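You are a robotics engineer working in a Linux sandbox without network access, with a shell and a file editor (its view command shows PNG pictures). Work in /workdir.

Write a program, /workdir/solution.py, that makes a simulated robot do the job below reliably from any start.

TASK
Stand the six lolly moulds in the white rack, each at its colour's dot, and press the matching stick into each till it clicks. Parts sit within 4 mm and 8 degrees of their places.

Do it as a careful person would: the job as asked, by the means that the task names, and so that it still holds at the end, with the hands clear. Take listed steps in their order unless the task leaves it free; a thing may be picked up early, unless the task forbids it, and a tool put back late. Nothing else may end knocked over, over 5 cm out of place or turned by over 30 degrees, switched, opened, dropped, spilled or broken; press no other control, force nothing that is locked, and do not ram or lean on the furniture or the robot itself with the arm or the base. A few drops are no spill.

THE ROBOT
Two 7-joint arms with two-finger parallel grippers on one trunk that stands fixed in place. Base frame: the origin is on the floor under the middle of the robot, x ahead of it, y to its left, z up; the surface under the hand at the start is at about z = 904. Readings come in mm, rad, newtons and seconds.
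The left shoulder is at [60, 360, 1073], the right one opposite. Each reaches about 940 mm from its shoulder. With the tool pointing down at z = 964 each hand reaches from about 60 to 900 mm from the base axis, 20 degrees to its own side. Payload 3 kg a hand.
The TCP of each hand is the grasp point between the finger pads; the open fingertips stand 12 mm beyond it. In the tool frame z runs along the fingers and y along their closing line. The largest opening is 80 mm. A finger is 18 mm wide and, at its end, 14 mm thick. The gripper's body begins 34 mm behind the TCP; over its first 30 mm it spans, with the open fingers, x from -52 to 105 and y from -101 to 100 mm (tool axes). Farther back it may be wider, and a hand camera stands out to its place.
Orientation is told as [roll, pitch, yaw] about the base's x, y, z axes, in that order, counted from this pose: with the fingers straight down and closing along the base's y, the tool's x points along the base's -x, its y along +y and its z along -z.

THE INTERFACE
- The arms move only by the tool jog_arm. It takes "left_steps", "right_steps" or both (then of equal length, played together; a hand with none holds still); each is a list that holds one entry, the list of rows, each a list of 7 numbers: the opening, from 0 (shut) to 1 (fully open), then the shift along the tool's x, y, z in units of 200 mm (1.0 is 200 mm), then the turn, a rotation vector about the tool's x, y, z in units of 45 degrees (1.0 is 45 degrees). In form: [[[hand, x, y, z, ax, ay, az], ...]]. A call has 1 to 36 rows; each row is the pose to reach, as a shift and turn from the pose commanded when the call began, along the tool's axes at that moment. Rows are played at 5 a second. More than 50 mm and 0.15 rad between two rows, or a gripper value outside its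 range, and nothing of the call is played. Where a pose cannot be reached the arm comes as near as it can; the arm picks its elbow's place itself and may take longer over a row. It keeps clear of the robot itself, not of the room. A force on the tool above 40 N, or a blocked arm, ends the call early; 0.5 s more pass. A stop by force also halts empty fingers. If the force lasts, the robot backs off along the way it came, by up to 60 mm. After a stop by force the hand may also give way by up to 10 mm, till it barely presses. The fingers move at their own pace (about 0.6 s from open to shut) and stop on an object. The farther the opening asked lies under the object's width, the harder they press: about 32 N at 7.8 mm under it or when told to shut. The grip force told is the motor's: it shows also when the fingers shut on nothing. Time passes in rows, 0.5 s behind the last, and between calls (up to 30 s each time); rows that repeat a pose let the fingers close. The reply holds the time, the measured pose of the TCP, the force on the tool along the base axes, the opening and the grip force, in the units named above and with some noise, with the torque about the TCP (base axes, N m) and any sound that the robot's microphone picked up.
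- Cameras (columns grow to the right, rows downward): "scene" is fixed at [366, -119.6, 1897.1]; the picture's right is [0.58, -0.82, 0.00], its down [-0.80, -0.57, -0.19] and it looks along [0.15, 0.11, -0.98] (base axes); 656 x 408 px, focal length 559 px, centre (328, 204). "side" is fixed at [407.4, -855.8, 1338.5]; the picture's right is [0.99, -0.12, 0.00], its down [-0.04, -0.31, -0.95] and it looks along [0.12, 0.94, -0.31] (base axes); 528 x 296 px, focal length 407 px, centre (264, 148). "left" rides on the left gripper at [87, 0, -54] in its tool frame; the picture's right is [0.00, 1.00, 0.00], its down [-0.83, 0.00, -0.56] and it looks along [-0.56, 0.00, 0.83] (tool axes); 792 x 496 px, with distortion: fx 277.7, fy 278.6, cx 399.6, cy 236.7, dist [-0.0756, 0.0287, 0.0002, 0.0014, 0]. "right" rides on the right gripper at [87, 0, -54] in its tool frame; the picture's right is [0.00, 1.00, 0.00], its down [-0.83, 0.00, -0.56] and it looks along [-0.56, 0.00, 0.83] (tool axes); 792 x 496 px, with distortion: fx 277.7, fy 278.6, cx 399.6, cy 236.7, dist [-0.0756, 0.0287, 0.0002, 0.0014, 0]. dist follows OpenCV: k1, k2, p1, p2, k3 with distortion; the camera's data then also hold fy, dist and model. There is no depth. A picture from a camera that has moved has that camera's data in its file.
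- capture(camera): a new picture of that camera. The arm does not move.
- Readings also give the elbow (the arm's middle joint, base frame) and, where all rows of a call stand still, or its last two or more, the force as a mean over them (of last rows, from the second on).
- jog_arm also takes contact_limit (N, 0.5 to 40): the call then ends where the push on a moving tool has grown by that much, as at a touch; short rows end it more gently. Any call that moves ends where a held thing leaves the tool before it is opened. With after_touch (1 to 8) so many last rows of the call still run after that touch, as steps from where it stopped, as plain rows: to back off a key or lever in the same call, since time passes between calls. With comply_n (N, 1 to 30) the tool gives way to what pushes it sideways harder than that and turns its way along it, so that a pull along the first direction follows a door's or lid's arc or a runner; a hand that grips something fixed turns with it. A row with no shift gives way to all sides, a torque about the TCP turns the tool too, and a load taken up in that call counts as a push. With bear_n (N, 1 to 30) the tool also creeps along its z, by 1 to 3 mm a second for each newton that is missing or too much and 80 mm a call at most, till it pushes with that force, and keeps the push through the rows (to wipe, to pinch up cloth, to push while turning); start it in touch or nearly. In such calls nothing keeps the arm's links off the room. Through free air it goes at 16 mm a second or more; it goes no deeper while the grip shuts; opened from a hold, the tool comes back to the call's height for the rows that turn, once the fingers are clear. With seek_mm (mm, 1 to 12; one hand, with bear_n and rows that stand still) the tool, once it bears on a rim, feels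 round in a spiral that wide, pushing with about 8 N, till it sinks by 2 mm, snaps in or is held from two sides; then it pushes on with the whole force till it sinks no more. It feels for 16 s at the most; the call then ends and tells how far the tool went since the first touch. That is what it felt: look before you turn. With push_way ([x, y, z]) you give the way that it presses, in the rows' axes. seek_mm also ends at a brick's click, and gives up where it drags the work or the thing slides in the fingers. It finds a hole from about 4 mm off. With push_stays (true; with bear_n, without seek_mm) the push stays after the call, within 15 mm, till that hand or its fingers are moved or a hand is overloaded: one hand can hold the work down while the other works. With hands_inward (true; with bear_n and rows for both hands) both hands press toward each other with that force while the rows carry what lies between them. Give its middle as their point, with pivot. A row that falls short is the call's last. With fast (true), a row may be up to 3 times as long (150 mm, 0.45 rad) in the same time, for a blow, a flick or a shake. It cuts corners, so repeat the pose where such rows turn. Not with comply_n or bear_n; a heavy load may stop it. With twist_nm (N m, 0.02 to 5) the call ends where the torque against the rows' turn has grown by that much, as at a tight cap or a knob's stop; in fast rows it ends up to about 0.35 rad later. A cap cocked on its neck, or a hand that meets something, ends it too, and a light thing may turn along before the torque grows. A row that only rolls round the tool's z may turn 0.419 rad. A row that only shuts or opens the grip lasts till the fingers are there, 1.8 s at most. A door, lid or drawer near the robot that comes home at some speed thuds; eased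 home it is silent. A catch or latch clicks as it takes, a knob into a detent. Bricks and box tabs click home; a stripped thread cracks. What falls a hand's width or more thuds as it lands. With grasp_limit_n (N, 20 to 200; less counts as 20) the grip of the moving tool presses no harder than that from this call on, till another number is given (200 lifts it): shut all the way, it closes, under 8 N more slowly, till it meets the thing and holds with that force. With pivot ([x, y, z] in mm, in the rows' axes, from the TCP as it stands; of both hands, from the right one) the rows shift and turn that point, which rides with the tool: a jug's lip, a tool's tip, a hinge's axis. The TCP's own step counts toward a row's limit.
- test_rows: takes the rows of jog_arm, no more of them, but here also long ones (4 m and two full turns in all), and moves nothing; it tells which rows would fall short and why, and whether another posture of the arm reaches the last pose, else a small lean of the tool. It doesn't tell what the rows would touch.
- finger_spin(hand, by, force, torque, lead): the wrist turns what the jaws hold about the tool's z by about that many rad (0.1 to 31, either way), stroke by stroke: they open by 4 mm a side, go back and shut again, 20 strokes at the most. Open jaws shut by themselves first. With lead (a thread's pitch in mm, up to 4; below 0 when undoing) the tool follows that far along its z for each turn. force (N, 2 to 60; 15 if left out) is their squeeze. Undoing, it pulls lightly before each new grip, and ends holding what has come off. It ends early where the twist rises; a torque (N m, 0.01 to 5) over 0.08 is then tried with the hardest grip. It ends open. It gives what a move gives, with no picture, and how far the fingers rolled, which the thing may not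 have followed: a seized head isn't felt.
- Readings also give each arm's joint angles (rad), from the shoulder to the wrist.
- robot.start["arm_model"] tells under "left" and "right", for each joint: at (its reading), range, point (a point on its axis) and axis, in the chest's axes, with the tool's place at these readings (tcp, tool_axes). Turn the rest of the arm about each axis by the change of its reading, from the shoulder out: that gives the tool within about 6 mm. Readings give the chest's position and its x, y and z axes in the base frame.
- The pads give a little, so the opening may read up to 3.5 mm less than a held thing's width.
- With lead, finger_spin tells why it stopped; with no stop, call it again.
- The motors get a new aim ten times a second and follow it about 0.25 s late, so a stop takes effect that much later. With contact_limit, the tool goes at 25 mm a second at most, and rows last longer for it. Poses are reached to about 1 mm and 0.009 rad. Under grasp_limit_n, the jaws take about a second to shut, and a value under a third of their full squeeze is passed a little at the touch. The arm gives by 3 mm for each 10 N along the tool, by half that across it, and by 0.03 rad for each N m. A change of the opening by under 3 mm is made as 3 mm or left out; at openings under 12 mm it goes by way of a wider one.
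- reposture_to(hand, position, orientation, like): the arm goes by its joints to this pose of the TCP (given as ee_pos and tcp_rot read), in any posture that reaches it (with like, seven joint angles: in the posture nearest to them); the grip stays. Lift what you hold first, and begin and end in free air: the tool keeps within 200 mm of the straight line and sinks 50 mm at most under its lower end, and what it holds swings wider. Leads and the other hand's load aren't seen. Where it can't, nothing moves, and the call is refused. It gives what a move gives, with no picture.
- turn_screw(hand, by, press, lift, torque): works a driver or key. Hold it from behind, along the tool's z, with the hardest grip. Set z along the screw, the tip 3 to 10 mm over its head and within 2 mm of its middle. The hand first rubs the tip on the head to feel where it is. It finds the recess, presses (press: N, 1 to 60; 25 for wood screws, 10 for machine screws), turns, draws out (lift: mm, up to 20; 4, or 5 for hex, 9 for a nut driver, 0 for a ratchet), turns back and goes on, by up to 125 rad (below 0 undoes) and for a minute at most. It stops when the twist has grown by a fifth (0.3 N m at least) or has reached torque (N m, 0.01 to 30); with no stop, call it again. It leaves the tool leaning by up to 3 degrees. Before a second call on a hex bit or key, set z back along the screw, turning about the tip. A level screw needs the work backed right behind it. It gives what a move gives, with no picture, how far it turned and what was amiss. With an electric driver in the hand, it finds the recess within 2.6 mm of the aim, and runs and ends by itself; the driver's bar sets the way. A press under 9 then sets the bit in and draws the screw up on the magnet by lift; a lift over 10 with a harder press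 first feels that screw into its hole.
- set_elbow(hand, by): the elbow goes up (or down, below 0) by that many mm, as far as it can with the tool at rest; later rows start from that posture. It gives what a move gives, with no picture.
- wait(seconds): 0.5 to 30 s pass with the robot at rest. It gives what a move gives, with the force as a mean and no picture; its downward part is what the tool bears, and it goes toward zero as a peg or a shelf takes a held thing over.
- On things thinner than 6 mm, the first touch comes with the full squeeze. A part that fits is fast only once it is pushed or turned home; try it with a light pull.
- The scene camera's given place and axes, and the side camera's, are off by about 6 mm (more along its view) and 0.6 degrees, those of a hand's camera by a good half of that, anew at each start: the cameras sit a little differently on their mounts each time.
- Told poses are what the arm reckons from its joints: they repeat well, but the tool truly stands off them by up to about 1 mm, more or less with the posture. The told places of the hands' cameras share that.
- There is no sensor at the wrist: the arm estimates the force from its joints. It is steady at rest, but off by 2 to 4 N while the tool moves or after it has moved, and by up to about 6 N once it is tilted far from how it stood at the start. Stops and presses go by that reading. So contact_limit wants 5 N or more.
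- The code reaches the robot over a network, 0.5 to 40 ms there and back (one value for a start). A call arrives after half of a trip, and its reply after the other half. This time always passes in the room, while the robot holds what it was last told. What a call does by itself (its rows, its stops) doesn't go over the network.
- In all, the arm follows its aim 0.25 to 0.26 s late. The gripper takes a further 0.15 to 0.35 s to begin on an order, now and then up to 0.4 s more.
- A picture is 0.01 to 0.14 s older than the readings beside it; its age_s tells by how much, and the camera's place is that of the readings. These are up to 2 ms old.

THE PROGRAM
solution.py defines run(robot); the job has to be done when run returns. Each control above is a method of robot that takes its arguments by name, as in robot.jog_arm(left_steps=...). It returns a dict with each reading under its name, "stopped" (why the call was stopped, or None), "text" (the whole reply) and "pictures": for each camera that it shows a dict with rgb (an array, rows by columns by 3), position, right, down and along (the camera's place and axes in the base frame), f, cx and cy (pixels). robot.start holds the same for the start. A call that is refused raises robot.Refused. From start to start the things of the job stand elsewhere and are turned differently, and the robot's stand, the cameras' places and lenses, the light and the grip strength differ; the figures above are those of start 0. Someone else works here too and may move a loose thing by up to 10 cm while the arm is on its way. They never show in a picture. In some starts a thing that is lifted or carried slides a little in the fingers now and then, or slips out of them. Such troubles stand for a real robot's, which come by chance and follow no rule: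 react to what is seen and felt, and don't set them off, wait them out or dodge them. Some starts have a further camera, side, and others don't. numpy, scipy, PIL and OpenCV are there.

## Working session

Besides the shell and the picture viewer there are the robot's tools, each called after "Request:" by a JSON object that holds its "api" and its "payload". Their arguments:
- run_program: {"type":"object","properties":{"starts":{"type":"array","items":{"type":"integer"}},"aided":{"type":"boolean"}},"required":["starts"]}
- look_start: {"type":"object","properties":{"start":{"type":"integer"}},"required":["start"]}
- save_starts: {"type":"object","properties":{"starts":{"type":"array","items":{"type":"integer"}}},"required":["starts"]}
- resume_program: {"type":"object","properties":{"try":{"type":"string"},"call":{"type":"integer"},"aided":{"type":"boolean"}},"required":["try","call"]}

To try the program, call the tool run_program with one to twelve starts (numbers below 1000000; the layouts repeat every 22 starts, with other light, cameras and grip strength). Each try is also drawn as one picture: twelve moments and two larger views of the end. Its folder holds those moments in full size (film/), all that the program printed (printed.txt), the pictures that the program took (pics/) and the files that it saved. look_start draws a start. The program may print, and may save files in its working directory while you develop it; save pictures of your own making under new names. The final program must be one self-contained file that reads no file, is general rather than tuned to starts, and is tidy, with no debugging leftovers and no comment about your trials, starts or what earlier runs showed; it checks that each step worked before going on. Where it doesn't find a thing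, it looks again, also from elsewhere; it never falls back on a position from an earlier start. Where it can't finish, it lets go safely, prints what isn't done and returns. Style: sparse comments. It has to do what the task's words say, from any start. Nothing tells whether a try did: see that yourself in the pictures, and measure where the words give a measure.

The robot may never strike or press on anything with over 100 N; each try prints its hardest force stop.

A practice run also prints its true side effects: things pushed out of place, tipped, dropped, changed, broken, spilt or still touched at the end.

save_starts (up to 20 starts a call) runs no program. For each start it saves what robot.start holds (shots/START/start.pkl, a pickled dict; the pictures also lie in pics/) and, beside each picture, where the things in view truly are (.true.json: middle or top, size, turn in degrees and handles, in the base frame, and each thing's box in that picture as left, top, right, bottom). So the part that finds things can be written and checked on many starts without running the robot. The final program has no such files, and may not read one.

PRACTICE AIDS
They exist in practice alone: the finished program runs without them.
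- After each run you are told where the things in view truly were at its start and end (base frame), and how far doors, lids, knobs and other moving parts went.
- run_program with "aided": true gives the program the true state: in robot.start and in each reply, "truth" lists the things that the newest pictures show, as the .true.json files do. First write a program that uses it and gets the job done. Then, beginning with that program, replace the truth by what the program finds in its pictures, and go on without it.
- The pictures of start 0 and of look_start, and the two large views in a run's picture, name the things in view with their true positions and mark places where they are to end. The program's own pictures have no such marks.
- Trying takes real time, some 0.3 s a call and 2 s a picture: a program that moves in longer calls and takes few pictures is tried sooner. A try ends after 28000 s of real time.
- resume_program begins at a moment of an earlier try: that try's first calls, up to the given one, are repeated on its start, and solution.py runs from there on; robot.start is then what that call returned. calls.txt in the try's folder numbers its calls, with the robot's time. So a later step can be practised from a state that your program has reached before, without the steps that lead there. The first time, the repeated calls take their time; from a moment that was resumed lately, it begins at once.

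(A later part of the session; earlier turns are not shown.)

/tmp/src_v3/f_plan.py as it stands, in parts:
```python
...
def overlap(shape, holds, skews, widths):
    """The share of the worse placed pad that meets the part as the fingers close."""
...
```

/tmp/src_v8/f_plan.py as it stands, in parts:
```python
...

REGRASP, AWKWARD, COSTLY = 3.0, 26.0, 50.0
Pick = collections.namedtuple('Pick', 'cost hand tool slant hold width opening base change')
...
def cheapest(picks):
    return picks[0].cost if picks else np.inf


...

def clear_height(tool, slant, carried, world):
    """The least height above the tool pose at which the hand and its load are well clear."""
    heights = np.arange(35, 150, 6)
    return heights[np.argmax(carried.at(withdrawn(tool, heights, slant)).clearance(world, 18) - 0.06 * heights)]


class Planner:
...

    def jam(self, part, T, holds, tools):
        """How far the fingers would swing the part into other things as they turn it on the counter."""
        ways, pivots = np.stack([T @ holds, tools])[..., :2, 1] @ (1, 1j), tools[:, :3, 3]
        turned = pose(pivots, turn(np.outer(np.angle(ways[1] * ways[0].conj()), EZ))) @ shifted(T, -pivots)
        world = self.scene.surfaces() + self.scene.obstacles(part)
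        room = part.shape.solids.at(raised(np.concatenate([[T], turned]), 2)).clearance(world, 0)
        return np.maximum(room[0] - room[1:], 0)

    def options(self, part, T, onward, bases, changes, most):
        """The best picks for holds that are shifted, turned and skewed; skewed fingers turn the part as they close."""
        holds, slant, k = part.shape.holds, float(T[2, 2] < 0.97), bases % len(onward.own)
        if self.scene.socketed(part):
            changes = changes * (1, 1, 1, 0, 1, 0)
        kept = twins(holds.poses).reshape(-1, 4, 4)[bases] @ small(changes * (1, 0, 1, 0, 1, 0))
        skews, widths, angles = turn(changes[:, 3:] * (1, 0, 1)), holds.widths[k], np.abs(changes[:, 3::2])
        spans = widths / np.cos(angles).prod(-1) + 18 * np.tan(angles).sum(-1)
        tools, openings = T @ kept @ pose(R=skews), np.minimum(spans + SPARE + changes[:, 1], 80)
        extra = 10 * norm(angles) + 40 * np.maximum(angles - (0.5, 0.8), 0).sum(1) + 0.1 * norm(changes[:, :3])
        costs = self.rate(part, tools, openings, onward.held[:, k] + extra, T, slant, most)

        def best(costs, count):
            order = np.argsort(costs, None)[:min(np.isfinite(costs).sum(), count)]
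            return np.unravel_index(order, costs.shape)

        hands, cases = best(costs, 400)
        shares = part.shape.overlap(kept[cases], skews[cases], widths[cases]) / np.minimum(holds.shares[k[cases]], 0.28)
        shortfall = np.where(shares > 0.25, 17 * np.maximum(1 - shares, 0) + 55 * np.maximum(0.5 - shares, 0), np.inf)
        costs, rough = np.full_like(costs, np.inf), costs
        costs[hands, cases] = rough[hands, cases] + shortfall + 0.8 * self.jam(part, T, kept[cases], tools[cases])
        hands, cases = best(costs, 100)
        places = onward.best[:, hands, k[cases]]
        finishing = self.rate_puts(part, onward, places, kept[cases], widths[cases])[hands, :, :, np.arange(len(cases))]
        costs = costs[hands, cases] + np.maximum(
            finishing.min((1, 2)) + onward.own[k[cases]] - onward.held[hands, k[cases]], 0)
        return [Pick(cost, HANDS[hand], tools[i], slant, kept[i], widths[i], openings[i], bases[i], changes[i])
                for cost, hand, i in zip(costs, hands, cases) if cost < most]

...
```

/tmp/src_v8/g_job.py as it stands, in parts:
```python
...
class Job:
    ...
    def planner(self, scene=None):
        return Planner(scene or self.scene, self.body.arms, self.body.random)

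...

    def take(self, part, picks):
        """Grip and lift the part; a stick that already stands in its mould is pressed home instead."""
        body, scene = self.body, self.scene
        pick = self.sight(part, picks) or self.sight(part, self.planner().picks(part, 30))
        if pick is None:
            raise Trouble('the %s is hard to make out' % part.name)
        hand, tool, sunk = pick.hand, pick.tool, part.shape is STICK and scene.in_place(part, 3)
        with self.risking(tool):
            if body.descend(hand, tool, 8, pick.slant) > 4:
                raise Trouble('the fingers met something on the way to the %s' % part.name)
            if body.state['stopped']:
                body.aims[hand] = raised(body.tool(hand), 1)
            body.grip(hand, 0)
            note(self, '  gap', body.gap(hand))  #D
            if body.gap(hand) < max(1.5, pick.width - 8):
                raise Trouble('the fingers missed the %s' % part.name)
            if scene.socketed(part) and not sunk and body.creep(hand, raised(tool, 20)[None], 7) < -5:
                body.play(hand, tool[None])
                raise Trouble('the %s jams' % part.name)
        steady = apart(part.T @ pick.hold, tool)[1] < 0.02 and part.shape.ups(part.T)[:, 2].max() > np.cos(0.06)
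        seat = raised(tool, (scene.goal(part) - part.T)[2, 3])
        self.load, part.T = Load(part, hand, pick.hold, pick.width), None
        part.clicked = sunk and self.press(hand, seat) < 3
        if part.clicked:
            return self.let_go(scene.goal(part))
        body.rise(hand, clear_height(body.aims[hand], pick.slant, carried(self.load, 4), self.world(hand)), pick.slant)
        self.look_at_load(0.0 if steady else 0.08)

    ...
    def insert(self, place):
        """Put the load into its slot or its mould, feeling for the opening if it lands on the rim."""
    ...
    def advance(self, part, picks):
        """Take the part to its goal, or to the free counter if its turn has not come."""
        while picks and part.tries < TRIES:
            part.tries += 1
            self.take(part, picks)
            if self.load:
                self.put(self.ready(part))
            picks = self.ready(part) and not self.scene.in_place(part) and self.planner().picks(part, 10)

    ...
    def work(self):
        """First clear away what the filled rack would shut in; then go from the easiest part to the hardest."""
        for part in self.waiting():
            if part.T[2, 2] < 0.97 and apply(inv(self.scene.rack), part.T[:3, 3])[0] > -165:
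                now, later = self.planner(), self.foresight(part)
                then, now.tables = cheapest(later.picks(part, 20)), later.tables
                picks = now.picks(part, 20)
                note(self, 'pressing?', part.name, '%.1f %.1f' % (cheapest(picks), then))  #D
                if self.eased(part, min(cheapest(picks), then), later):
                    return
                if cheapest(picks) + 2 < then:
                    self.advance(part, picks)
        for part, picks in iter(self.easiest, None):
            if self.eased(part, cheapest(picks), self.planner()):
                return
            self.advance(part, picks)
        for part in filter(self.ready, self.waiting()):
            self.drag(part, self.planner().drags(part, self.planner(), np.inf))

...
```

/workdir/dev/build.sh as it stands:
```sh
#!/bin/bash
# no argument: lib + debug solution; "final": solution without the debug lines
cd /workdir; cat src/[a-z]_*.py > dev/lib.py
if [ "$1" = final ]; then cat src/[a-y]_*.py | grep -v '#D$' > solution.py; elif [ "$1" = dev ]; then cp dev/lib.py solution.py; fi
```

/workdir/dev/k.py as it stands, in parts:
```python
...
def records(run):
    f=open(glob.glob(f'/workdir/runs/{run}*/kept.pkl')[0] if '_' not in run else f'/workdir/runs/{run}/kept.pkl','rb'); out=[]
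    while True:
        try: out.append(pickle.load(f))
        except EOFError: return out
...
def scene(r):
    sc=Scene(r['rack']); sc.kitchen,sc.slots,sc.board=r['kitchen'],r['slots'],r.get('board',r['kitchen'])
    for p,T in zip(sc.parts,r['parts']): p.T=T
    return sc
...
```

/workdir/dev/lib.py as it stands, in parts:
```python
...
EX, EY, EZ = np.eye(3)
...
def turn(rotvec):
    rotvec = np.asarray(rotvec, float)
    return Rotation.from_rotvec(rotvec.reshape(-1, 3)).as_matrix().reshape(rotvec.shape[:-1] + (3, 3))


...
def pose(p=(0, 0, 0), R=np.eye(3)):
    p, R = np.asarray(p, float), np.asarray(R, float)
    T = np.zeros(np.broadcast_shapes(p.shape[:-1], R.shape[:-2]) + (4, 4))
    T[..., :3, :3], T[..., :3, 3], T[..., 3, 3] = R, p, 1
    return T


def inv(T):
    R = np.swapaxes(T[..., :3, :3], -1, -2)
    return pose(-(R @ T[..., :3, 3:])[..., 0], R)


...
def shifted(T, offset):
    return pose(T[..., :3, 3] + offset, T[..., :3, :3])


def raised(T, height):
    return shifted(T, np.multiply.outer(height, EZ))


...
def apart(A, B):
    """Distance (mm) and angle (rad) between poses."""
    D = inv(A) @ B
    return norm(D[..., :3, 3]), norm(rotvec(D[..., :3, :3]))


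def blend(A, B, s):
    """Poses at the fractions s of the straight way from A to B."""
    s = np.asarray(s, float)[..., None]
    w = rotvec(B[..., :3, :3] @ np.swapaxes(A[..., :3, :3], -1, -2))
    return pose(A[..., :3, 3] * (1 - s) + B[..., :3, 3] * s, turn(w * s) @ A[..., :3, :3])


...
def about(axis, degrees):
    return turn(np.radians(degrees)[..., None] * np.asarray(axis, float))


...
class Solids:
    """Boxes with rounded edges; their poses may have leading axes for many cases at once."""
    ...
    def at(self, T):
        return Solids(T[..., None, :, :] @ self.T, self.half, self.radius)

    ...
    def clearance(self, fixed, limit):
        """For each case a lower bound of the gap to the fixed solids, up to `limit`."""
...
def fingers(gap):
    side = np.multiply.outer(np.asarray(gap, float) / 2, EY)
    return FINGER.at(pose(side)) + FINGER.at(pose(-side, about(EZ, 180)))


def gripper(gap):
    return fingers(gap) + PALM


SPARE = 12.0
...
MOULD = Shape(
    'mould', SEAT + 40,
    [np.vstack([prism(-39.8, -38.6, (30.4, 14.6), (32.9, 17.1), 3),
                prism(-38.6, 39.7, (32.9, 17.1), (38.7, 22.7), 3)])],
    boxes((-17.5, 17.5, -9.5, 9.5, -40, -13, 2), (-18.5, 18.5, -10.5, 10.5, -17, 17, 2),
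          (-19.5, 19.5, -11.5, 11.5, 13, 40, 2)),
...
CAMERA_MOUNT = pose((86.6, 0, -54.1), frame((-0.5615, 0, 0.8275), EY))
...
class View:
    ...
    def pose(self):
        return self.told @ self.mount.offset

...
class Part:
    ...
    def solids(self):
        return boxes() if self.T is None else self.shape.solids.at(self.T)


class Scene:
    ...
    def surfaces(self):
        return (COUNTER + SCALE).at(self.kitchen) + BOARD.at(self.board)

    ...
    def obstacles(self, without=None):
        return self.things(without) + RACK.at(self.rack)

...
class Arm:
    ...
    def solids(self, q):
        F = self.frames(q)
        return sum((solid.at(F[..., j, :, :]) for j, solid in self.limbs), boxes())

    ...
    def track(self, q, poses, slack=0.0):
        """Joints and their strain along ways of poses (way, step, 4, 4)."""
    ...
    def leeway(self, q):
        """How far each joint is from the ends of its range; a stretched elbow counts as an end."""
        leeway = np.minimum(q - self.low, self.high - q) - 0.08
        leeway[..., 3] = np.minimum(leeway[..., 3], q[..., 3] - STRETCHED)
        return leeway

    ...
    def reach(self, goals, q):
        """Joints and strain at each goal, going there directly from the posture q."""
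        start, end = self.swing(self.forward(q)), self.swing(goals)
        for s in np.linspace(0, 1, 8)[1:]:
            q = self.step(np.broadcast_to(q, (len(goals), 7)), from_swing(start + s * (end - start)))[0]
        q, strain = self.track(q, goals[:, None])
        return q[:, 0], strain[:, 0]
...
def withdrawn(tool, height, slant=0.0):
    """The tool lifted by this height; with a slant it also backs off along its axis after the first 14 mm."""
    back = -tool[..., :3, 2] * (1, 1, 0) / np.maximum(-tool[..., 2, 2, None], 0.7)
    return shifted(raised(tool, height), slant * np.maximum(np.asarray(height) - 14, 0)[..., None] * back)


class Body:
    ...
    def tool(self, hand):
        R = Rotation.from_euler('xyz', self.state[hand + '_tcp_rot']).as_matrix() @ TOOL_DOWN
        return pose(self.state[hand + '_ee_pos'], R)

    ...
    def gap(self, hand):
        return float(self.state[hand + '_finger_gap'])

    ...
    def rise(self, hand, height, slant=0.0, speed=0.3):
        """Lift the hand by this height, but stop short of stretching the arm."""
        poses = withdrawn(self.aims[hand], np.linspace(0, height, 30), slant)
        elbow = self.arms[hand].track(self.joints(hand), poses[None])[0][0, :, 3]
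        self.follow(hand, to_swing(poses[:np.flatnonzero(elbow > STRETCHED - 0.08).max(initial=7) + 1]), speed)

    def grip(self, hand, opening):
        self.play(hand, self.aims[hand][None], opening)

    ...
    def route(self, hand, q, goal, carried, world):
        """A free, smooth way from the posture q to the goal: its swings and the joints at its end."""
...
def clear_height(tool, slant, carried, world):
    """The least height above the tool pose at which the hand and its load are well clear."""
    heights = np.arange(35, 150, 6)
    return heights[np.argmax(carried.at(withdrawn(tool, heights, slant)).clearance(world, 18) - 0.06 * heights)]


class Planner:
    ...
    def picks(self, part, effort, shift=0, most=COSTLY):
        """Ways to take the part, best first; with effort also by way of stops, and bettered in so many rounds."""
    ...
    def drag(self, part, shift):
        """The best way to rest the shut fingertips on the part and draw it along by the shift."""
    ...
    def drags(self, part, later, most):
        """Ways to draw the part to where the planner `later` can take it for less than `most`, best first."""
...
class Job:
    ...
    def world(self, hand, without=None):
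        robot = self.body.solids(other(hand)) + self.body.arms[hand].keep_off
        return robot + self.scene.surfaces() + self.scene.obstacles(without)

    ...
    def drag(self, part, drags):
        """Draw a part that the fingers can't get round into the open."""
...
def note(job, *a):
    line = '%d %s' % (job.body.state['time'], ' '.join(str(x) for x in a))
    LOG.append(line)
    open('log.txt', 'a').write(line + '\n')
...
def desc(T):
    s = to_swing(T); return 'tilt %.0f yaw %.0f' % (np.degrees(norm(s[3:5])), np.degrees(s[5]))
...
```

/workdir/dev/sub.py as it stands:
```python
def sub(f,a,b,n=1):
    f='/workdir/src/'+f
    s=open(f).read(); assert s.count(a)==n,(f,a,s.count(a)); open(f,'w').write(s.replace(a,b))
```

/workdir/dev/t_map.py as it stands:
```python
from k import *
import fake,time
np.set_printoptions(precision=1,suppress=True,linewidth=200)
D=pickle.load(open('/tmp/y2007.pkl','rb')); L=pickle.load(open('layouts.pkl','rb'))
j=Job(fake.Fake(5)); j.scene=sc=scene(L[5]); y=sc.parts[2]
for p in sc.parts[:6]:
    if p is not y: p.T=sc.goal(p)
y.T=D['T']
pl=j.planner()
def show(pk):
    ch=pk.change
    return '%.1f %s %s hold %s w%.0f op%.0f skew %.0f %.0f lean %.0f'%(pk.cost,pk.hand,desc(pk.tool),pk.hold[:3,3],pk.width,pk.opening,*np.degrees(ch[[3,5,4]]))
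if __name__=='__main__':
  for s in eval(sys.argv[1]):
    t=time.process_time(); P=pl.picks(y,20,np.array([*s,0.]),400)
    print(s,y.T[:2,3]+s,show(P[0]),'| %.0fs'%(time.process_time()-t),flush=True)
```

```bash
cd /workdir; cat > dev/t_skew.py <<'EOF'
from k import *
import re,os
np.set_printoptions(precision=1,suppress=True,linewidth=220)
for d in sorted(glob.glob('/workdir/runs/0[123]*/log.txt')):
    run=d.split('/')[-2]; lines=[l for l in open(d) if not l.startswith('      ')]
    R=None
    for i,l in enumerate(lines):
        m=re.match(r'(\d+) take (\w+ \w+) (\w+) cost ([\d.]+) tilt (\d+) yaw (-?\d+) \[(.*)\] w ([\d.]+) op (\d+)',l)
        if not m or int(m[9])<float(m[8])+18: continue
        nxt=[]
        for l2 in lines[i+1:i+6]:
            if ' take ' in l2 or ' put ' in l2 or 'survey' in l2: break
            nxt.append(re.sub(' +',' ',l2.strip()))
        if len(nxt)<2: continue
        try: R=R or records(run)
        except Exception as e: continue
        r=[r for r in R if r['kind']=='hover' and int(r['time'])==int(m[1])]
        if not r: continue
        r=r[0]; tool=r['views'][0]['told']@inv(CAMERA_MOUNT); T=r['T']; yl=T[:3,:3].T@tool[:3,1]
        print(run,m[1],m[2],'c',m[4],'tilt',m[5],'hold',re.sub(' +',' ',m[7]),'w',m[8],'op',m[9],'| line ang to axis %.0f roll %.0f'%(np.degrees(np.arcsin(abs(yl[2]))),np.degrees(np.arcsin(abs(tool[2,1])))),'|',' / '.join(x.split(' ',1)[1][:48] for x in nxt[1:]),flush=True)
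EOF
cd dev; OMP_NUM_THREADS=1 python3 t_skew.py 2>&1 | cut -c1-230
```

```text
011_start13 59 yellow mould c 13.4 tilt 44 hold 12. 0. 21. w 23.0 op 53 | line ang to axis 14 roll 22 | gap 21.9 / hand 0.73 139 [ 0.6 -0.8 1.4 1. -5. -1.3]
012_start13 141 orange mould c 4.8 tilt 18 hold -12. 0. 30. w 23.0 op 45 | line ang to axis 13 roll 13 | gap 26.6 / hand 0.72 149 [-3.9 -0.8 2.5 1.1 0.4 -0.4]
012_start13 230 yellow mould c 19.9 tilt 35 hold 12. 0. 5. w 23.0 op 59 | line ang to axis 14 roll 17 | gap 20.7 / hand 0.83 83 [ 4.9 0.5 -5.2 -1.6 -9.8 1.6] / TROUBLE the right hand did not arrive: stopped i
012_start13 290 yellow mould c 9.9 tilt 44 hold  0. -8.5 21.  w 39.0 op 68 | line ang to axis 27 roll 2 | gap 38.7 / hand 0.81 147 [ 4.5 1.6 6.5 -2.5 0.1 1.2]
013_start28 405 orange stick c 20.5 tilt 5 hold  0. -21.5 5.3 w 3.9 op 30 | line ang to axis 57 roll 3 | gap 3.9 / hand 0.74 106 [-0.1 0.1 0.9 -0.2 1.8 0.6]
013_start29 231 yellow mould c 13.7 tilt 44 hold  0. 0. 21. w 23.0 op 54 | line ang to axis 14 roll 15 | gap 21.3 / hand 0.83 111 [-4.6 0.4 0.8 1.4 -6.1 1.1]
013_start31 57 orange mould c 15.3 tilt 12 hold  0. -8.5 5.  w 39.0 op 76 | line ang to axis 38 roll 1 | gap 35.7 / hand 0.76 205 [ 5.8 -0.1 1.2 -0.1 4.4 -0.4]
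013_start34 148 orange mould c 10.4 tilt 4 hold  0. 0. -12. w 23.0 op 47 | line ang to axis 24 roll 3 | gap 19.0 / hand 0.72 192 [ 1.1 -0. 0.5 1.2 -1.9 -0.5]
014_start23 519 orange stick c 16.9 tilt 37 hold 21.2 14.8 5.3 w 3.9 op 27 | line ang to axis 68 roll 36 | gap 5.1 / hand 0.54 80 [-4.3 -0.4 -1.8 0.3 -5.7 1.3]
014_start23 613 orange stick c 13.1 tilt 30 hold  23.5 -13.5 5.3 w 3.9 op 25 | line ang to axis 89 roll 22 | gap 4.2 / hand 0.77 127 [-1.1 0.7 2.6 -1.3 -0.3 0.1]
014_start23 712 orange stick c 13.4 tilt 26 hold 25.2 13.1 5.3 w 3.9 op 22 | line ang to axis 89 roll 22 | gap 3.9 / hand 0.78 132 [ 0.7 -0.9 1.9 2.1 1.9 -1. ]
014_start23 738 orange stick c 12.4 tilt 42 hold 20.7 17.6 5.3 w 3.9 op 23 | line ang to axis 86 roll 20 | gap 3.9 / hand 0.77 140 [ 0.6 0.2 1.7 -0.2 -1.7 1.2]
014_start31 175 orange mould c 14.4 tilt 5 hold  0. -10.2 -8.9 w 39.0 op 73 | line ang to axis 34 roll 3 | gap 34.4 / hand 0.75 214 [ 8.4 0.1 -1.3 -0.5 1.1 0.5]
014_start31 539 green stick c 13.0 tilt 58 hold 22. 16.9 5.3 w 3.9 op 22 | line ang to axis 86 roll 22 | gap 4.0 / hand 0.80 124 [-0.2 0.7 1.7 -1.4 0.1 0.7]
014_start31 800 orange stick c 17.7 tilt 9 hold  9.5 -20.7 5.3 w 3.9 op 30 | line ang to axis 62 roll 5 | gap 3.8 / hand 0.79 129 [-0.9 0.1 0. 0. -2.8 0. ]
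014_start33 321 yellow mould c 17.0 tilt 34 hold  0. -15.1 28.9 w 39.0 op 59 | line ang to axis 16 roll 8 | TROUBLE the fingers met something on the way to  / TROUBLE the right hand did not arrive: None / TROUBLE the right hand di
014_start34 159 orange mould c 10.2 tilt 16 hold 12.3 0. 4.9 w 23.0 op 46 | line ang to axis 12 roll 15 | gap 20.5 / hand 0.75 125 [-2.3 -0.2 -0.4 -0.4 -2.9 -1.1]
014_start34 556 yellow stick c 12.7 tilt 34 hold  25.6 -12.1 5.3 w 3.9 op 22 | line ang to axis 85 roll 24 | gap 4.2 / hand 0.73 131 [ 0.6 1.3 2. -2.6 0.2 1. ]
014_start34 633 orange stick c 16.9 tilt 19 hold 19.7 13.9 5.3 w 3.9 op 27 | line ang to axis 63 roll 4 | gap 4.4 / hand 0.77 116 [-5.9 -0.8 0.9 1.3 -0.1 0.7]
014_start34 666 orange stick c 13.4 tilt 35 hold  21.1 -16.1 5.3 w 3.9 op 22 | line ang to axis 89 roll 21 | gap 10.9 / hand 0.61 127 [-2.7 3.7 -0.5 -6. -2.9 -5.9]
014_start34 713 orange stick c 11.8 tilt 22 hold  23.3 -14.4 5.3 w 3.9 op 24 | line ang to axis 89 roll 22 | gap 11.2 / hand 0.65 110 [-2.4 3.5 -0.8 -4.5 -1.7 -6.1]
014_start34 745 orange stick c 11.8 tilt 28 hold  23.5 -14.8 5.3 w 3.9 op 23 | line ang to axis 89 roll 22 | gap 4.2 / hand 0.77 150 [ 0.1 -0.3 2.2 0.3 -0.2 -0.7]
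014_start39 64 orange stick c 24.6 tilt 8 hold  22. -18.6 5.3 w 3.9 op 28 | line ang to axis 68 roll 3 | gap 3.7 / hand 0.76 92 [-2.1 0.3 1.3 -0.2 0.1 -0.7]
014_start39 270 yellow mould c 13.7 tilt 10 hold  0. -13.7 3.1 w 39.0 op 66 | line ang to axis 25 roll 8 | gap 36.0 / hand 0.68 189 [ 4.4 -0.2 0.7 -2.4 1.8 3.2]
022_start23 652 orange stick c 18.3 tilt 36 hold -23.9 -16.9 5.3 w 3.9 op 30 | line ang to axis 54 roll 35 | gap 3.9 / hand 0.73 123 [-11.6 -0.7 -1.1 2.4 -27.9 -1.5]
022_start27 122 red mould c 4.2 tilt 18 hold -1.4 0. 29.6 w 23.0 op 44 | line ang to axis 15 roll 16 | gap 26.4 / hand 0.66 126 [-0.1 0.3 0.6 -0.5 0.3 0.8]
022_start27 346 orange mould c 10.9 tilt 5 hold  1.7 0. -13.8 w 23.0 op 47 | line ang to axis 27 roll 5 | gap 18.9 / hand 0.61 191 [ 1.6 0.2 -2.9 0.5 -0.7 0.2]
022_start27 459 green mould c 13.4 tilt 40 hold  0. -11.6 -29.9 w 39.0 op 65 | line ang to axis 23 roll 3 | gap 33.4 / hand 0.87 143 [ 5.2 -1.1 5.3 1.7 0.2 -0.7] / TROUBLE the left hand did not arrive: stopped in
022_start34 185 orange mould c 10.0 tilt 6 hold  2.9 0. -13.5 w 23.0 op 45 | line ang to axis 23 roll 4 | gap 19.0 / hand 0.75 187 [ 1.2 0.2 -2.4 0.9 3.4 1.4]
022_start41 166 orange mould c 13.7 tilt 11 hold  0. -12.6 -13.2 w 39.0 op 68 | line ang to axis 26 roll 9 | gap 35.4 / hand 0.75 128 [-3.2 -1.2 -1.1 5.2 -2.2 1.6]
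022_start41 260 yellow mould c 15.3 tilt 34 hold  0. 11.2 5.4 w 39.0 op 59 | line ang to axis 11 roll 16 | gap 40.0 / hand 0.76 132 [-0.9 1.3 3.7 -5.2 -1.4 2.1]
023_start49 375 orange mould c 10.8 tilt 8 hold  2.9 0. -12.  w 23.0 op 48 | line ang to axis 26 roll 7 | gap 18.8 / hand 0.64 185 [ 2.6 0.1 -0.5 -0.1 3.2 -1.5]
023_start51 147 orange mould c 4.7 tilt 14 hold -12.2 0. 30.3 w 23.0 op 46 | line ang to axis 10 roll 10 | gap 25.7 / hand 0.68 152 [ 3.1 -0.1 -0.3 1. -0.6 5.3]
023_start51 240 yellow mould c 13.9 tilt 25 hold -12.6 0. 21.  w 23.0 op 59 | line ang to axis 1 roll 1 | gap 21.4 / hand 0.88 135 [-1.6 0.7 1. -0.9 -4.3 1.8]
024_start52 318 orange stick c 13.8 tilt 18 hold -10.6 -20.9 5.3 w 3.9 op 22 | line ang to axis 71 roll 16 | gap 3.8 / hand 0.73 132 [ -4. 0.2 -1.6 -0.6 -11.7 0.5]
024_start53 203 orange mould c 15.5 tilt 36 hold  0. -12.1 -12.1 w 39.0 op 69 | line ang to axis 28 roll 3 | gap 35.7 / hand 0.79 137 [-6.1 0.3 -3.1 -0.9 -0.2 -0.6]
024_start57 70 yellow mould c 12.3 tilt 54 hold -22.7 0. 18.5 w 23.0 op 46 | line ang to axis 4 roll 5 | gap 23.0 / hand 0.36 137 [ -4. 2.6 0.2 -4.9 -12.7 -0.3]
024_start59 394 orange stick c 17.0 tilt 8 hold -10.8 -21.3 5.3 w 3.9 op 24 | line ang to axis 71 roll 6 | gap 3.8 / hand 0.70 134 [-1.7 -0.3 0. 0.8 -3.5 -0.7]
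026_start60 356 yellow mould c 9.0 tilt 51 hold -15.4 0. 29.5 w 23.0 op 41 | line ang to axis 9 roll 4 | gap 22.3 / hand 0.78 128 [-1.2 0.4 -0.9 2.5 -1.3 -2.6]
026_start60 669 blue stick c 14.8 tilt 10 hold  0.5 20.6 5.3 w 3.9 op 23 | line ang to axis 76 roll 8 | gap 3.8 / hand 0.78 118 [ 0.2 0.1 0.2 -0.4 -2.3 0.6]
026_start61 64 orange stick c 19.8 tilt 8 hold  21. -19.8 5.3 w 3.9 op 27 | line ang to axis 71 roll 0 | gap 3.8 / hand 0.78 101 [-0.8 0.7 1.1 -1.2 -0.5 -1.3]
026_start61 267 yellow mould c 14.0 tilt 13 hold  0. -14.5 3.8 w 39.0 op 64 | line ang to axis 20 roll 12 | gap 36.7 / hand 0.51 189 [ 2.3 0.5 2. -4.9 1. 1.1]
026_start79 252 yellow mould c 15.7 tilt 42 hold 16. 0. 26.5 w 23.0 op 53 | line ang to axis 13 roll 21 | gap 22.0 / hand 0.84 133 [-2.4 -0.2 2.5 -0.1 -5.4 -0.7]
027_start16 406 yellow mould c 9.1 tilt 18 hold -15.5 0. 4.  w 23.0 op 41 | line ang to axis 10 roll 7 | gap 21.1 / hand 0.74 103 [-0.7 0.3 -0. 0.7 -0.2 -2.9]
027_start8 396 orange stick c 14.1 tilt 16 hold -13.6 -20.7 5.3 w 3.9 op 23 | line ang to axis 70 roll 15 | gap 3.6 / hand 0.70 123 [-0.6 1.1 0.3 -3.2 -5. 0.6]
027_start9 244 orange mould c 14.9 tilt 18 hold  0. -13. 8.3 w 39.0 op 74 | line ang to axis 36 roll 6 | gap 35.9 / hand 0.31 182 [ 1.8 -0.3 3.1 -0.2 4.6 1.8]
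027_start9 579 orange stick c 17.6 tilt 9 hold  11.1 -20.6 5.3 w 3.9 op 32 | line ang to axis 60 roll 5 | gap 4.2 / hand 0.77 134 [-0.7 -0.8 -0.4 2.4 -4.6 -1.5]
029_start1017 370 orange mould c 11.0 tilt 33 hold 13.3 0. 20.4 w 23.0 op 47 | line ang to axis 16 roll 17 | gap 21.3 / hand 0.82 136 [ 3.4 -0.4 -0.8 0. 0.9 0.9]
029_start1017 448 yellow mould c 39.2 tilt 31 hold  0. -15.2 -39.2 w 39.0 op 66 | line ang to axis 24 roll 11 | gap 0.0 / TROUBLE the fingers missed the yellow mould
029_start1031 166 orange mould c 13.6 tilt 32 hold  0. -13.2 -27.3 w 39.0 op 62 | line ang to axis 19 roll 7 | gap 34.0 / hand 0.85 141 [-0.4 0.8 0.2 -1.7 -0.3 0.4]
029_start1031 344 yellow mould c 13.9 tilt 38 hold  0. 13.6 19.7 w 39.0 op 58 | line ang to axis 9 roll 13 | gap 40.3 / hand 0.77 145 [ 1.4 4.5 1.6 -8. 0.6 5.8]
030_start1017 496 orange mould c 11.0 tilt 34 hold 12.3 0. 21.4 w 23.0 op 47 | line ang to axis 15 roll 17 | gap 21.6 / hand 0.82 138 [ 2.4 0.5 -0.9 -0.7 1.5 -1.1]
030_start1017 579 yellow mould c 20.8 tilt 29 hold  0. -14.9 -30.1 w 39.0 op 62 | line ang to axis 23 roll 0 | gap 32.7 / hand 0.82 143 [ 9.2 -0.1 5. 0.3 0.3 0.5]
030_start49 284 orange mould c 10.6 tilt 11 hold  13.5 0. -12.6 w 23.0 op 50 | line ang to axis 26 roll 11 | gap 19.1 / hand 0.63 175 [ 1.4 -0.3 -0.4 0.3 1.8 -2.2]
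030_start49 403 yellow mould c 21.8 tilt 25 hold  0. -16.1 -13.9 w 39.0 op 80 | line ang to axis 40 roll 2 | gap 32.7 / hand 0.22 85 [ 0. 0.4 0.8 -0.8 0.3 -0.3]
031_start1017 544 orange mould c 11.0 tilt 21 hold 10.5 0. 4.2 w 23.0 op 47 | line ang to axis 22 roll 11 | gap 20.1 / hand 0.73 176 [ 3.8 -0.6 -1.7 -0.6 2.3 1.8]
031_start1017 627 yellow mould c 18.3 tilt 27 hold  0. -14.1 -28.9 w 39.0 op 76 | line ang to axis 34 roll 6 | gap 32.7 / hand 0.50 129 [ 0. -1.5 0.8 -0.5 0.7 -5.5]
031_start27 834 orange mould c 11.1 tilt 10 hold  12.9 0. -13.6 w 23.0 op 48 | line ang to axis 25 roll 10 | gap 18.9 / hand 0.68 192 [ 2.6 0. -3.3 -1.2 1.3 -1.2]
031_start27 999 yellow mould c 23.6 tilt 27 hold  0. -12.5 -30.7 w 39.0 op 78 | line ang to axis 37 roll 5 | gap 33.9 / hand 0.58 73 [-1. -0.9 0.2 2.1 4.2 -0.7]
031_start49 521 orange mould c 10.9 tilt 24 hold 12.9 0. 7.1 w 23.0 op 46 | line ang to axis 20 roll 14 | gap 20.4 / hand 0.76 152 [ 2.4 -0.1 -0.8 -1.1 1.4 0.1]
031_start49 607 yellow mould c 18.2 tilt 28 hold  0. -16. -10.5 w 39.0 op 68 | line ang to axis 28 roll 2 | gap 0.0 / TROUBLE the fingers missed the yellow mould
031_start5 390 orange mould c 11.0 tilt 11 hold  12.2 0. -11.4 w 23.0 op 49 | line ang to axis 25 roll 8 | gap 18.9 / hand 0.73 186 [ 4.1 0.2 -4.9 0.5 5.9 2.2]
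032_start23 358 yellow mould c 27.6 tilt 44 hold  0. -15.3 -20.1 w 39.0 op 71 | line ang to axis 31 roll 2 | gap 33.6 / hand 0.89 132 [ 5.8 -0.1 4.1 -0. 0.1 0.5]
032_start23 571 orange stick c 19.5 tilt 64 hold 25.4 15.3 5.3 w 3.9 op 37 | line ang to axis 49 roll 10 | gap 0.0 / TROUBLE the fingers missed the orange stick
032_start23 650 orange stick c 19.5 tilt 11 hold -12.1 -21.5 5.3 w 3.9 op 27 | line ang to axis 63 roll 7 | gap 3.9 / hand 0.77 128 [-2.3 0.3 -0.6 -1.1 -3.5 0.7]
032_start33 360 yellow mould c 17.9 tilt 28 hold  0. -13.7 -11.8 w 39.0 op 70 | line ang to axis 29 roll 9 | gap 35.3 / hand 0.74 141 [ 0.2 0.4 -0.6 -1. -3.4 1.2]
032_start49 376 yellow mould c 19.0 tilt 30 hold  0. -14.8 -16.7 w 39.0 op 64 | line ang to axis 19 roll 4 | gap 34.0 / hand 0.76 136 [ 5.1 0.3 5.1 -0.4 0.2 0.6]
032_start49 899 orange mould c 11.0 tilt 24 hold 11. 0. 5. w 23.0 op 48 | line ang to axis 20 roll 16 | gap 20.6 / hand 0.68 161 [ 0.2 -0.2 -1.8 0.7 2. -0.7]
```

```bash
cd /workdir; cat > dev/t_map3.py <<'EOF'
from t_map import *
import lib
V=None
y.T=pose((913.5,31,915),about(EZ,-8)@D['T'][:3,:3])
print('picks',[show(p) for p in pl.picks(y,40,0,400)[:2]])
t=time.process_time(); drags=pl.drags(y,pl,np.inf); print(time.process_time()-t)
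for d in drags:
    hand=d.hand; arm=j.body.arms[hand]; world=j.world(hand) if 0 else arm.keep_off+sc.surfaces()+sc.obstacles()
    height=clear_height(d.tool,d.slant,gripper(0),world); way=withdrawn(d.tool,np.array([height,14,0]),d.slant)
    r=j.body.route(hand,arm.rest,way[0],gripper(0)+fingers(80),world)
    q,st=arm.reach(way,arm.rest)
    print('%.1f'%d.cost,hand,desc(d.tool),d.tool[:3,3],d.shift,'h',height,'route',r is not None,'room',(gripper(0)+fingers(80)).at(way).clearance(world,30),arm.solids(q).clearance(world,30),st, np.round(arm.leeway(q).min(1)*100))
    if r is not None:
        js,st=arm.track(r[1],way[None],slack=.05); print('   ',st,arm.solids(js).clearance(world,30))
EOF
cd dev; OMP_NUM_THREADS=1 python3 t_map3.py
```

```text
picks []
85.677639978
```

```bash
cd /workdir; cat > dev/t_map3.py <<'EOF'
from t_map import *
for P,deg in (((913.5,31,915),-8),((900,31,915),-8),((878,78,915),0)):
  y.T=pose(P,about(EZ,deg)@D['T'][:3,:3])
  for s in ((-25,0,0),(-18,-18,0),(0,-25,0)):
    d=pl.drag(y,np.array(s,float)); hand=d.hand; arm=j.body.arms[hand]; world=arm.keep_off+sc.surfaces()+sc.obstacles(y)
    way=withdrawn(d.tool,np.array([70,14,0]),d.slant)
    q,st=arm.reach(way,arm.rest)
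    print(P,'%.1f'%d.cost,hand,desc(d.tool),d.tool[:3,3],d.shift,'room',gripper(0).at(way).clearance(world,30),arm.solids(q).clearance(world,30),st, np.round(q[:,3]*100),flush=True)
    names=['%d'%k for k in range(len(world.half))]
    for nm,S in (('grip',gripper(0).at(way[2])),('arm',arm.solids(q[2]))):
        c=[(S.clearance(Solids(world.T[k:k+1],world.half[k:k+1],world.radius[k:k+1]),30),k) for k in range(len(world.half))]
        print('    ',nm,[(round(float(a)),world.T[k,:3,3].round().tolist()) for a,k in sorted(c)[:2]])
EOF
cd dev; OMP_NUM_THREADS=1 python3 t_map3.py
```

```text
(913.5, 31, 915) 103.4 right tilt 40 yaw -165 [885.3  16.4 942.2] [-25.   0.   0.] room [30.   7.4  6.9] [30.   4.7 -9.2] [0.4 1.  1. ] [119.  74.  74.]
     grip [(7, [813.0, -144.0, 925.0]), (7, [743.0, 181.0, 978.0])]
     arm [(-9, [704.0, -63.0, 988.0]), (2, [584.0, -117.0, 991.0])]
(913.5, 31, 915) 84.7 right tilt 39 yaw -160 [883.9  17.2 941.5] [-18. -18.   0.] room [30.   4.7  4.7] [30.   5.7 -8.2] [0.6 1.1 1.2] [118.  74.  73.]
     grip [(5, [743.0, 181.0, 978.0]), (7, [813.0, -144.0, 925.0])]
     arm [(-8, [704.0, -63.0, 988.0]), (2, [584.0, -117.0, 991.0])]
(913.5, 31, 915) 116.7 right tilt 43 yaw -173 [887.5  14.  943.3] [  0. -25.   0.] room [30.  12.5  7.2] [ 30.    3.5 -10.2] [0.4 0.9 1. ] [120.  74.  74.]
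     grip [(7, [813.0, -144.0, 925.0]), (11, [600.0, -144.0, 875.0])]
     arm [(-10, [704.0, -63.0, 988.0]), (2, [584.0, -117.0, 991.0])]
(900, 31, 915) 9.0 right tilt 32 yaw -146 [884.7  -4.  940.3] [-25.   0.   0.] room [22.4 11.9 11.9] [30.  19.2  5.2] [0.1 1.1 1.1] [112.  72.  72.]
     grip [(12, [743.0, 181.0, 978.0]), (14, [813.0, -144.0, 925.0])]
     arm [(5, [704.0, -63.0, 988.0]), (11, [584.0, -117.0, 991.0])]
(900, 31, 915) 8.8 right tilt 32 yaw -148 [883.3  -3.6 940.2] [-18. -18.   0.] room [19.3  9.7  9.7] [30.  19.4  5.4] [0.  1.  0.9] [113.  74.  74.]
     grip [(10, [743.0, 181.0, 978.0]), (13, [813.0, -144.0, 925.0])]
     arm [(5, [704.0, -63.0, 988.0]), (12, [584.0, -117.0, 991.0])]
(900, 31, 915) 8.9 right tilt 39 yaw -179 [876.   14.6 943.5] [  0. -25.   0.] room [30.  11.7  9.3] [30.  16.6  3. ] [0.1 0.8 0.8] [115.  77.  77.]
     grip [(9, [600.0, -144.0, 875.0]), (12, [743.0, 181.0, 978.0])]
     arm [(3, [704.0, -63.0, 988.0]), (14, [584.0, -117.0, 991.0])]
(878, 78, 915) 44.2 right tilt 35 yaw 80 [864.6  53.6 943.1] [-25.   0.   0.] room [16.6  1.9  1.9] [30.  12.3 -1.7] [0. 1. 1.] [116.  73.  72.]
     grip [(2, [743.0, 181.0, 978.0]), (5, [813.0, -144.0, 925.0])]
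     arm [(-2, [704.0, -63.0, 988.0]), (-1, [704.0, -9.0, 988.0])]
(878, 78, 915) 89.3 right tilt 35 yaw 71 [865.1  50.9 942.9] [-18. -18.   0.] room [15.2 -0.8 -0.7] [30.  13.5 -0.4] [0. 1. 1.] [116.  72.  72.]
     grip [(-1, [743.0, 181.0, 978.0]), (0, [813.0, -144.0, 925.0])]
     arm [(0, [704.0, -63.0, 988.0]), (0, [704.0, -9.0, 988.0])]
(878, 78, 915) 56.7 right tilt 35 yaw 76 [863.3  52.5 942.9] [  0. -25.   0.] room [20.4  3.   1.3] [30.  12.5 -1.5] [0.  0.9 0.9] [117.  75.  75.]
     grip [(1, [813.0, -144.0, 925.0]), (3, [743.0, 181.0, 978.0])]
     arm [(-2, [704.0, -63.0, 988.0]), (-1, [704.0, -9.0, 988.0])]
```

```bash
cd /workdir; python3 - <<'EOF'
import sys,re; sys.path.insert(0,'dev')
from sub import sub
sub('f_plan.py','REGRASP, AWKWARD, COSTLY = 3.0, 26.0, 50.0','REGRASP, RISKY, AWKWARD, COSTLY = 3.0, 15.0, 26.0, 50.0')
sub('f_plan.py','''def clear_height(''','''def swung(T, holds, tools):
    """Where a part that lies at T gets to as skewed fingers close on it and turn it on the counter."""
    ways, pivots = np.stack([T @ holds, tools])[..., :2, 1] @ (1, 1j), tools[..., :3, 3]
    return pose(pivots, turn(np.multiply.outer(np.angle(ways[1] * ways[0].conj()), EZ))) @ shifted(T, -pivots)


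def clear_height(''')
s=open('src/f_plan.py').read()
old=s[s.index('    def jam('):s.index('    def options(')]
sub('f_plan.py',old,'''    def insecurity(self, part, T, holds, skews, k):
        """The cost of pads that may miss the part, and of swinging it into other things, as skewed fingers close."""
        shape, turned = part.shape, swung(T, holds, T @ holds @ pose(R=skews))
        slides = 20 * apart(T, turned)[1] * (1 - np.abs(holds[:, 2, 1]))
        shares = np.minimum(*(shape.overlap(raised(holds, s), skews, shape.holds.widths[k]) for s in (slides, -slides)))
        shares /= np.minimum(shape.holds.shares[k], 0.28)
        shortfall = np.where(shares > 0.25, 17 * np.maximum(1 - shares, 0) + 55 * np.maximum(0.5 - shares, 0), np.inf)
        world = self.scene.surfaces() + self.scene.obstacles(part)
        room = shape.solids.at(raised(np.concatenate([[T], turned]), 2)).clearance(world, 0)
        return shortfall + 0.8 * np.maximum(room[0] - room[1:], 0)

''')
s=open('src/f_plan.py').read()
old=s[s.index('        shares = part.shape.overlap(kept[cases]'):s.index('        hands, cases = best(costs, 100)')]
sub('f_plan.py',old,'''        costs, rough = np.full_like(costs, np.inf), costs
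        costs[hands, cases] = rough[hands, cases] + self.insecurity(part, T, kept[cases], skews[cases], k[cases])
''')
sub('g_job.py','''    def take(self, part, picks):
''','''    def square(self, part, pick):
        """Turn a skewed mould by closing loosely round it; a full grip might shoot it away."""
        self.body.grip(pick.hand, pick.width)
        self.body.grip(pick.hand, pick.width + SPARE)
        note(self, '  squared', np.degrees(apart(part.T, swung(part.T, pick.hold, pick.tool))[1]))  #D
        part.T = blend(part.T, swung(part.T, pick.hold, pick.tool), 0.7)
        height = clear_height(pick.tool, pick.slant, gripper(pick.width + SPARE), self.world(pick.hand))
        self.body.rise(pick.hand, height, pick.slant)

    def take(self, part, picks):
''')
sub('g_job.py','''            body.grip(hand, 0)
            note(self, '  gap', body.gap(hand))  #D
''','''            skewed = apart(part.T, swung(part.T, pick.hold, tool))[1] > 0.3
            if part.shape is MOULD and skewed and pick.cost > RISKY and part.tries < 8:
                return self.square(part, pick)
            body.grip(hand, 0)
            note(self, '  gap', body.gap(hand))  #D
''')
sub('g_job.py','self.planner().picks(part, 10)','self.planner().picks(part, 20)')
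sub('g_job.py','''                if cheapest(picks) + 2 < then:
''','''                risky = part.shape is MOULD and cheapest(picks) > RISKY
                if cheapest(picks) + (-3 if risky else 2) < then:
''')
sub('g_job.py','"""First clear away what the filled rack would shut in; then go from the easiest part to the hardest."""','"""First clear away what the filled rack might shut in; then go from the easiest part to the hardest."""')
EOF
bash dev/build.sh; awk 'length>120' src/[a-y]*.py | grep -v '#D$'; cd dev; (OMP_NUM_THREADS=1 python3 t_map.py "[(0,50),(0,25),(0,0),(0,-25),(0,-50),(0,-80),(0,-130),(0,-170)]" > /tmp/a.txt &  OMP_NUM_THREADS=1 python3 t_map.py "[(10,0),(10,-25),(10,-50),(10,-80),(15,-110),(10,-130),(20,-80)]" > /tmp/b.txt; wait); cat /tmp/a.txt /tmp/b.txt
```

```text
(10, 0) [884.7  30.4] 68.5 right tilt 29 yaw 20 hold [  0.  -12.7 -26.8] w39 op80 skew 12 37 lean -12 | 7s
(10, -25) [884.7   5.4] 20.2 right tilt 27 yaw -154 hold [  0.  -11.3 -20.5] w39 op74 skew -12 31 lean -6 | 3s
(10, -50) [884.7 -19.6] 18.7 right tilt 26 yaw -153 hold [  0.  -12.6 -15.5] w39 op72 skew -10 30 lean -6 | 2s
(10, -80) [884.7 -49.6] 18.1 right tilt 24 yaw -155 hold [  0.  -11.8 -13.6] w39 op75 skew -9 33 lean -8 | 3s
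(15, -110) [889.7 -79.6] 19.2 right tilt 27 yaw -153 hold [  0.  -14.5   1.9] w39 op78 skew -19 29 lean -10 | 3s
(10, -130) [884.7 -99.6] 21.8 right tilt 27 yaw -170 hold [  0.  -10.3   6.2] w39 op80 skew -21 45 lean 8 | 3s
(20, -80) [894.7 -49.6] 67.9 right tilt 22 yaw 51 hold [  0.  -16.5 -27.9] w39 op56 skew 11 7 lean -1 | 3sTraceback (most recent call last):
  File "/workdir/dev/t_map.py", line 16, in <module>
    print(s,y.T[:2,3]+s,show(P[0]),'| %.0fs'%(time.process_time()-t),flush=True)
                             ~^^^
IndexError: list index out of range
```

```bash
cd /workdir/dev; sed -i 's/show(P\[0\]),/P and show(P[0]),/' t_map.py; (OMP_NUM_THREADS=1 python3 t_map.py "[(0,25),(0,10),(0,0),(0,-25),(0,-50),(0,-80),(0,-130),(0,-170)]" > /tmp/a.txt &  OMP_NUM_THREADS=1 python3 t_map.py "[(5,0),(5,-10),(10,0),(10,-10),(20,-80),(20,-50),(15,-50)]" > /tmp/b.txt; wait); cat /tmp/a.txt /tmp/b.txt
```

```text
(0, 25) [874.7  55.4] 82.3 right tilt 29 yaw -133 hold [  0.  -13.2 -33.9] w39 op59 skew -12 9 lean -6 | 7s
(0, 10) [874.7  40.4] 21.1 right tilt 29 yaw -143 hold [  0.  -13.6 -26.5] w39 op64 skew -5 22 lean -3 | 3s
(0, 0) [874.7  30.4] 24.3 right tilt 29 yaw 27 hold [  0.  -12.4 -22.6] w39 op70 skew 8 30 lean 4 | 3s
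(0, -25) [874.7   5.4] 21.3 right tilt 27 yaw 20 hold [  0.  -12.5 -17.3] w39 op78 skew 11 37 lean 5 | 3s
(0, -50) [874.7 -19.6] 21.5 right tilt 26 yaw -163 hold [  0.  -14.2 -12.9] w39 op80 skew -10 40 lean -6 | 3s
(0, -80) [874.7 -49.6] 20.9 right tilt 23 yaw -163 hold [  0.  -14.2 -12.6] w39 op80 skew -8 41 lean -9 | 3s
(0, -130) [874.7 -99.6] 20.0 right tilt 20 yaw 16 hold [  0.  -11.9 -13.9] w39 op80 skew 8 42 lean -3 | 3s
(0, -170) [ 874.7 -139.6] 20.3 right tilt 20 yaw -165 hold [  0.  -11.8 -13.2] w39 op80 skew -9 43 lean 3 | 3s
(5, 0) [879.7  30.4] 34.0 right tilt 28 yaw 25 hold [  0.  -10.9 -27.6] w39 op76 skew 11 32 lean -10 | 7s
(5, -10) [879.7  20.4] 19.9 right tilt 29 yaw -147 hold [  0.  -15.2 -16.1] w39 op67 skew -12 24 lean -5 | 3s
(10, 0) [884.7  30.4] 79.9 right tilt 28 yaw 23 hold [  0.  -11.7 -28. ] w39 op77 skew 14 33 lean 4 | 3s
(10, -10) [884.7  20.4] 51.0 right tilt 29 yaw 16 hold [  0.  -12.3 -22.9] w39 op80 skew 15 40 lean 3 | 3s
(20, -80) [894.7 -49.6] 30.0 right tilt 23 yaw 29 hold [  0.  -13.  -23.6] w39 op73 skew 16 28 lean -1 | 2s
(20, -50) [894.7 -19.6] 20.1 right tilt 28 yaw -146 hold [  0.  -14.  -14.5] w39 op66 skew -16 22 lean -7 | 2s
(15, -50) [889.7 -19.6] 35.7 right tilt 24 yaw 27 hold [  0.  -14.2 -22.7] w39 op73 skew 16 29 lean -4 | 2s
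```

```bash
cd /workdir/dev; cat > t_map4.py <<'EOF'
from t_map import *
T0=y.T
for s in eval(sys.argv[1]):
    y.T=shifted(T0,(*s,0))
    for it in range(3):
        P=pl.picks(y,20,0,400); pk=P[0]; sw=swung(y.T,pk.hold,pk.tool); a=apart(y.T,sw)[1]
        print(s,it,y.T[:2,3],'head %.0f'%np.degrees(np.arctan2(y.T[1,2],y.T[0,2])),show(pk),'swing %.2f'%a,flush=True)
        if a<.3 or pk.cost<RISKY: break
        y.T=blend(y.T,sw,.7)
EOF
(OMP_NUM_THREADS=1 python3 t_map4.py "[(0,10),(0,0),(0,-25),(0,-50)]" > /tmp/a.txt &  OMP_NUM_THREADS=1 python3 t_map4.py "[(5,-10),(10,-25),(0,-80),(0,-130)]" > /tmp/b.txt; wait); cat /tmp/a.txt /tmp/b.txt
```

```text
(0, 10) 0 [874.7  40.4] head 59 21.2 right tilt 29 yaw -144 hold [  0.  -13.6 -26.7] w39 op62 skew -4 23 lean -3 swing 0.38
(0, 10) 1 [880.1  35.4] head 44 20.7 right tilt 28 yaw 30 hold [  0.  -13.2 -32.9] w39 op58 skew -3 15 lean 5 swing 0.21
(0, 0) 0 [874.7  30.4] head 59 24.3 right tilt 29 yaw 27 hold [  0.  -12.4 -22.6] w39 op70 skew 8 30 lean 4 swing 0.53
(0, 0) 1 [880.6  24.2] head 38 16.7 right tilt 28 yaw -151 hold [  0.  -13.7 -22.7] w39 op55 skew 5 11 lean -5 swing 0.13
(0, -25) 0 [874.7   5.4] head 59 20.6 right tilt 26 yaw -159 hold [  0.  -13.  -16.6] w39 op79 skew -10 37 lean -6 swing 0.66
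(0, -25) 1 [879.6  -0.6] head 33 15.2 right tilt 28 yaw -153 hold [  0.  -16.3 -12.2] w39 op55 skew -3 5 lean -5 swing 0.11
(0, -50) 0 [874.7 -19.6] head 59 23.5 right tilt 23 yaw -158 hold [  0.  -14.1 -17.8] w39 op74 skew -4 37 lean 6 swing 0.62
(0, -50) 1 [879.8 -25.6] head 35 14.8 right tilt 26 yaw -155 hold [  0.  -14.9 -11.4] w39 op54 skew -3 9 lean 8 swing 0.16
(5, -10) 0 [879.7  20.4] head 59 18.6 right tilt 29 yaw -149 hold [  0.  -15.5 -17.9] w39 op65 skew -11 26 lean 11 swing 0.49
(5, -10) 1 [884.1  15.8] head 40 15.6 right tilt 27 yaw -160 hold [  0.  -13.6 -25.9] w39 op58 skew -2 20 lean -6 swing 0.32
(5, -10) 2 [887.1  10.6] head 27 13.6 right tilt 27 yaw -160 hold [  0.  -14.4 -25.5] w39 op55 skew 3 8 lean -6 swing 0.09
(10, -25) 0 [884.7   5.4] head 59 19.2 right tilt 28 yaw -152 hold [  0.  -14.5 -17.9] w39 op71 skew -12 29 lean -5 swing 0.55
(10, -25) 1 [889.5   0.2] head 37 14.1 right tilt 28 yaw -155 hold [  0.  -15.6 -17. ] w39 op57 skew -4 12 lean -5 swing 0.21
(0, -80) 0 [874.7 -49.6] head 59 20.9 right tilt 23 yaw -163 hold [  0.  -13.6 -13.5] w39 op80 skew -9 41 lean -9 swing 0.72
(0, -80) 1 [878.9 -55.2] head 31 13.7 right tilt 26 yaw -153 hold [  0.  -15.7  -9.8] w39 op52 skew -2 4 lean 8 swing 0.07
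(0, -130) 0 [874.7 -99.6] head 59 20.3 right tilt 21 yaw -164 hold [  0.  -12.5 -13.7] w39 op80 skew -9 42 lean 4 swing 0.74
(0, -130) 1 [ 879.  -105.4] head 30 13.5 right tilt 23 yaw 19 hold [  0.  -11.1 -11.1] w39 op55 skew 2 10 lean -5 swing 0.18
```

```bash
cd /workdir; bash dev/build.sh dev
```

```text
(no output)
```

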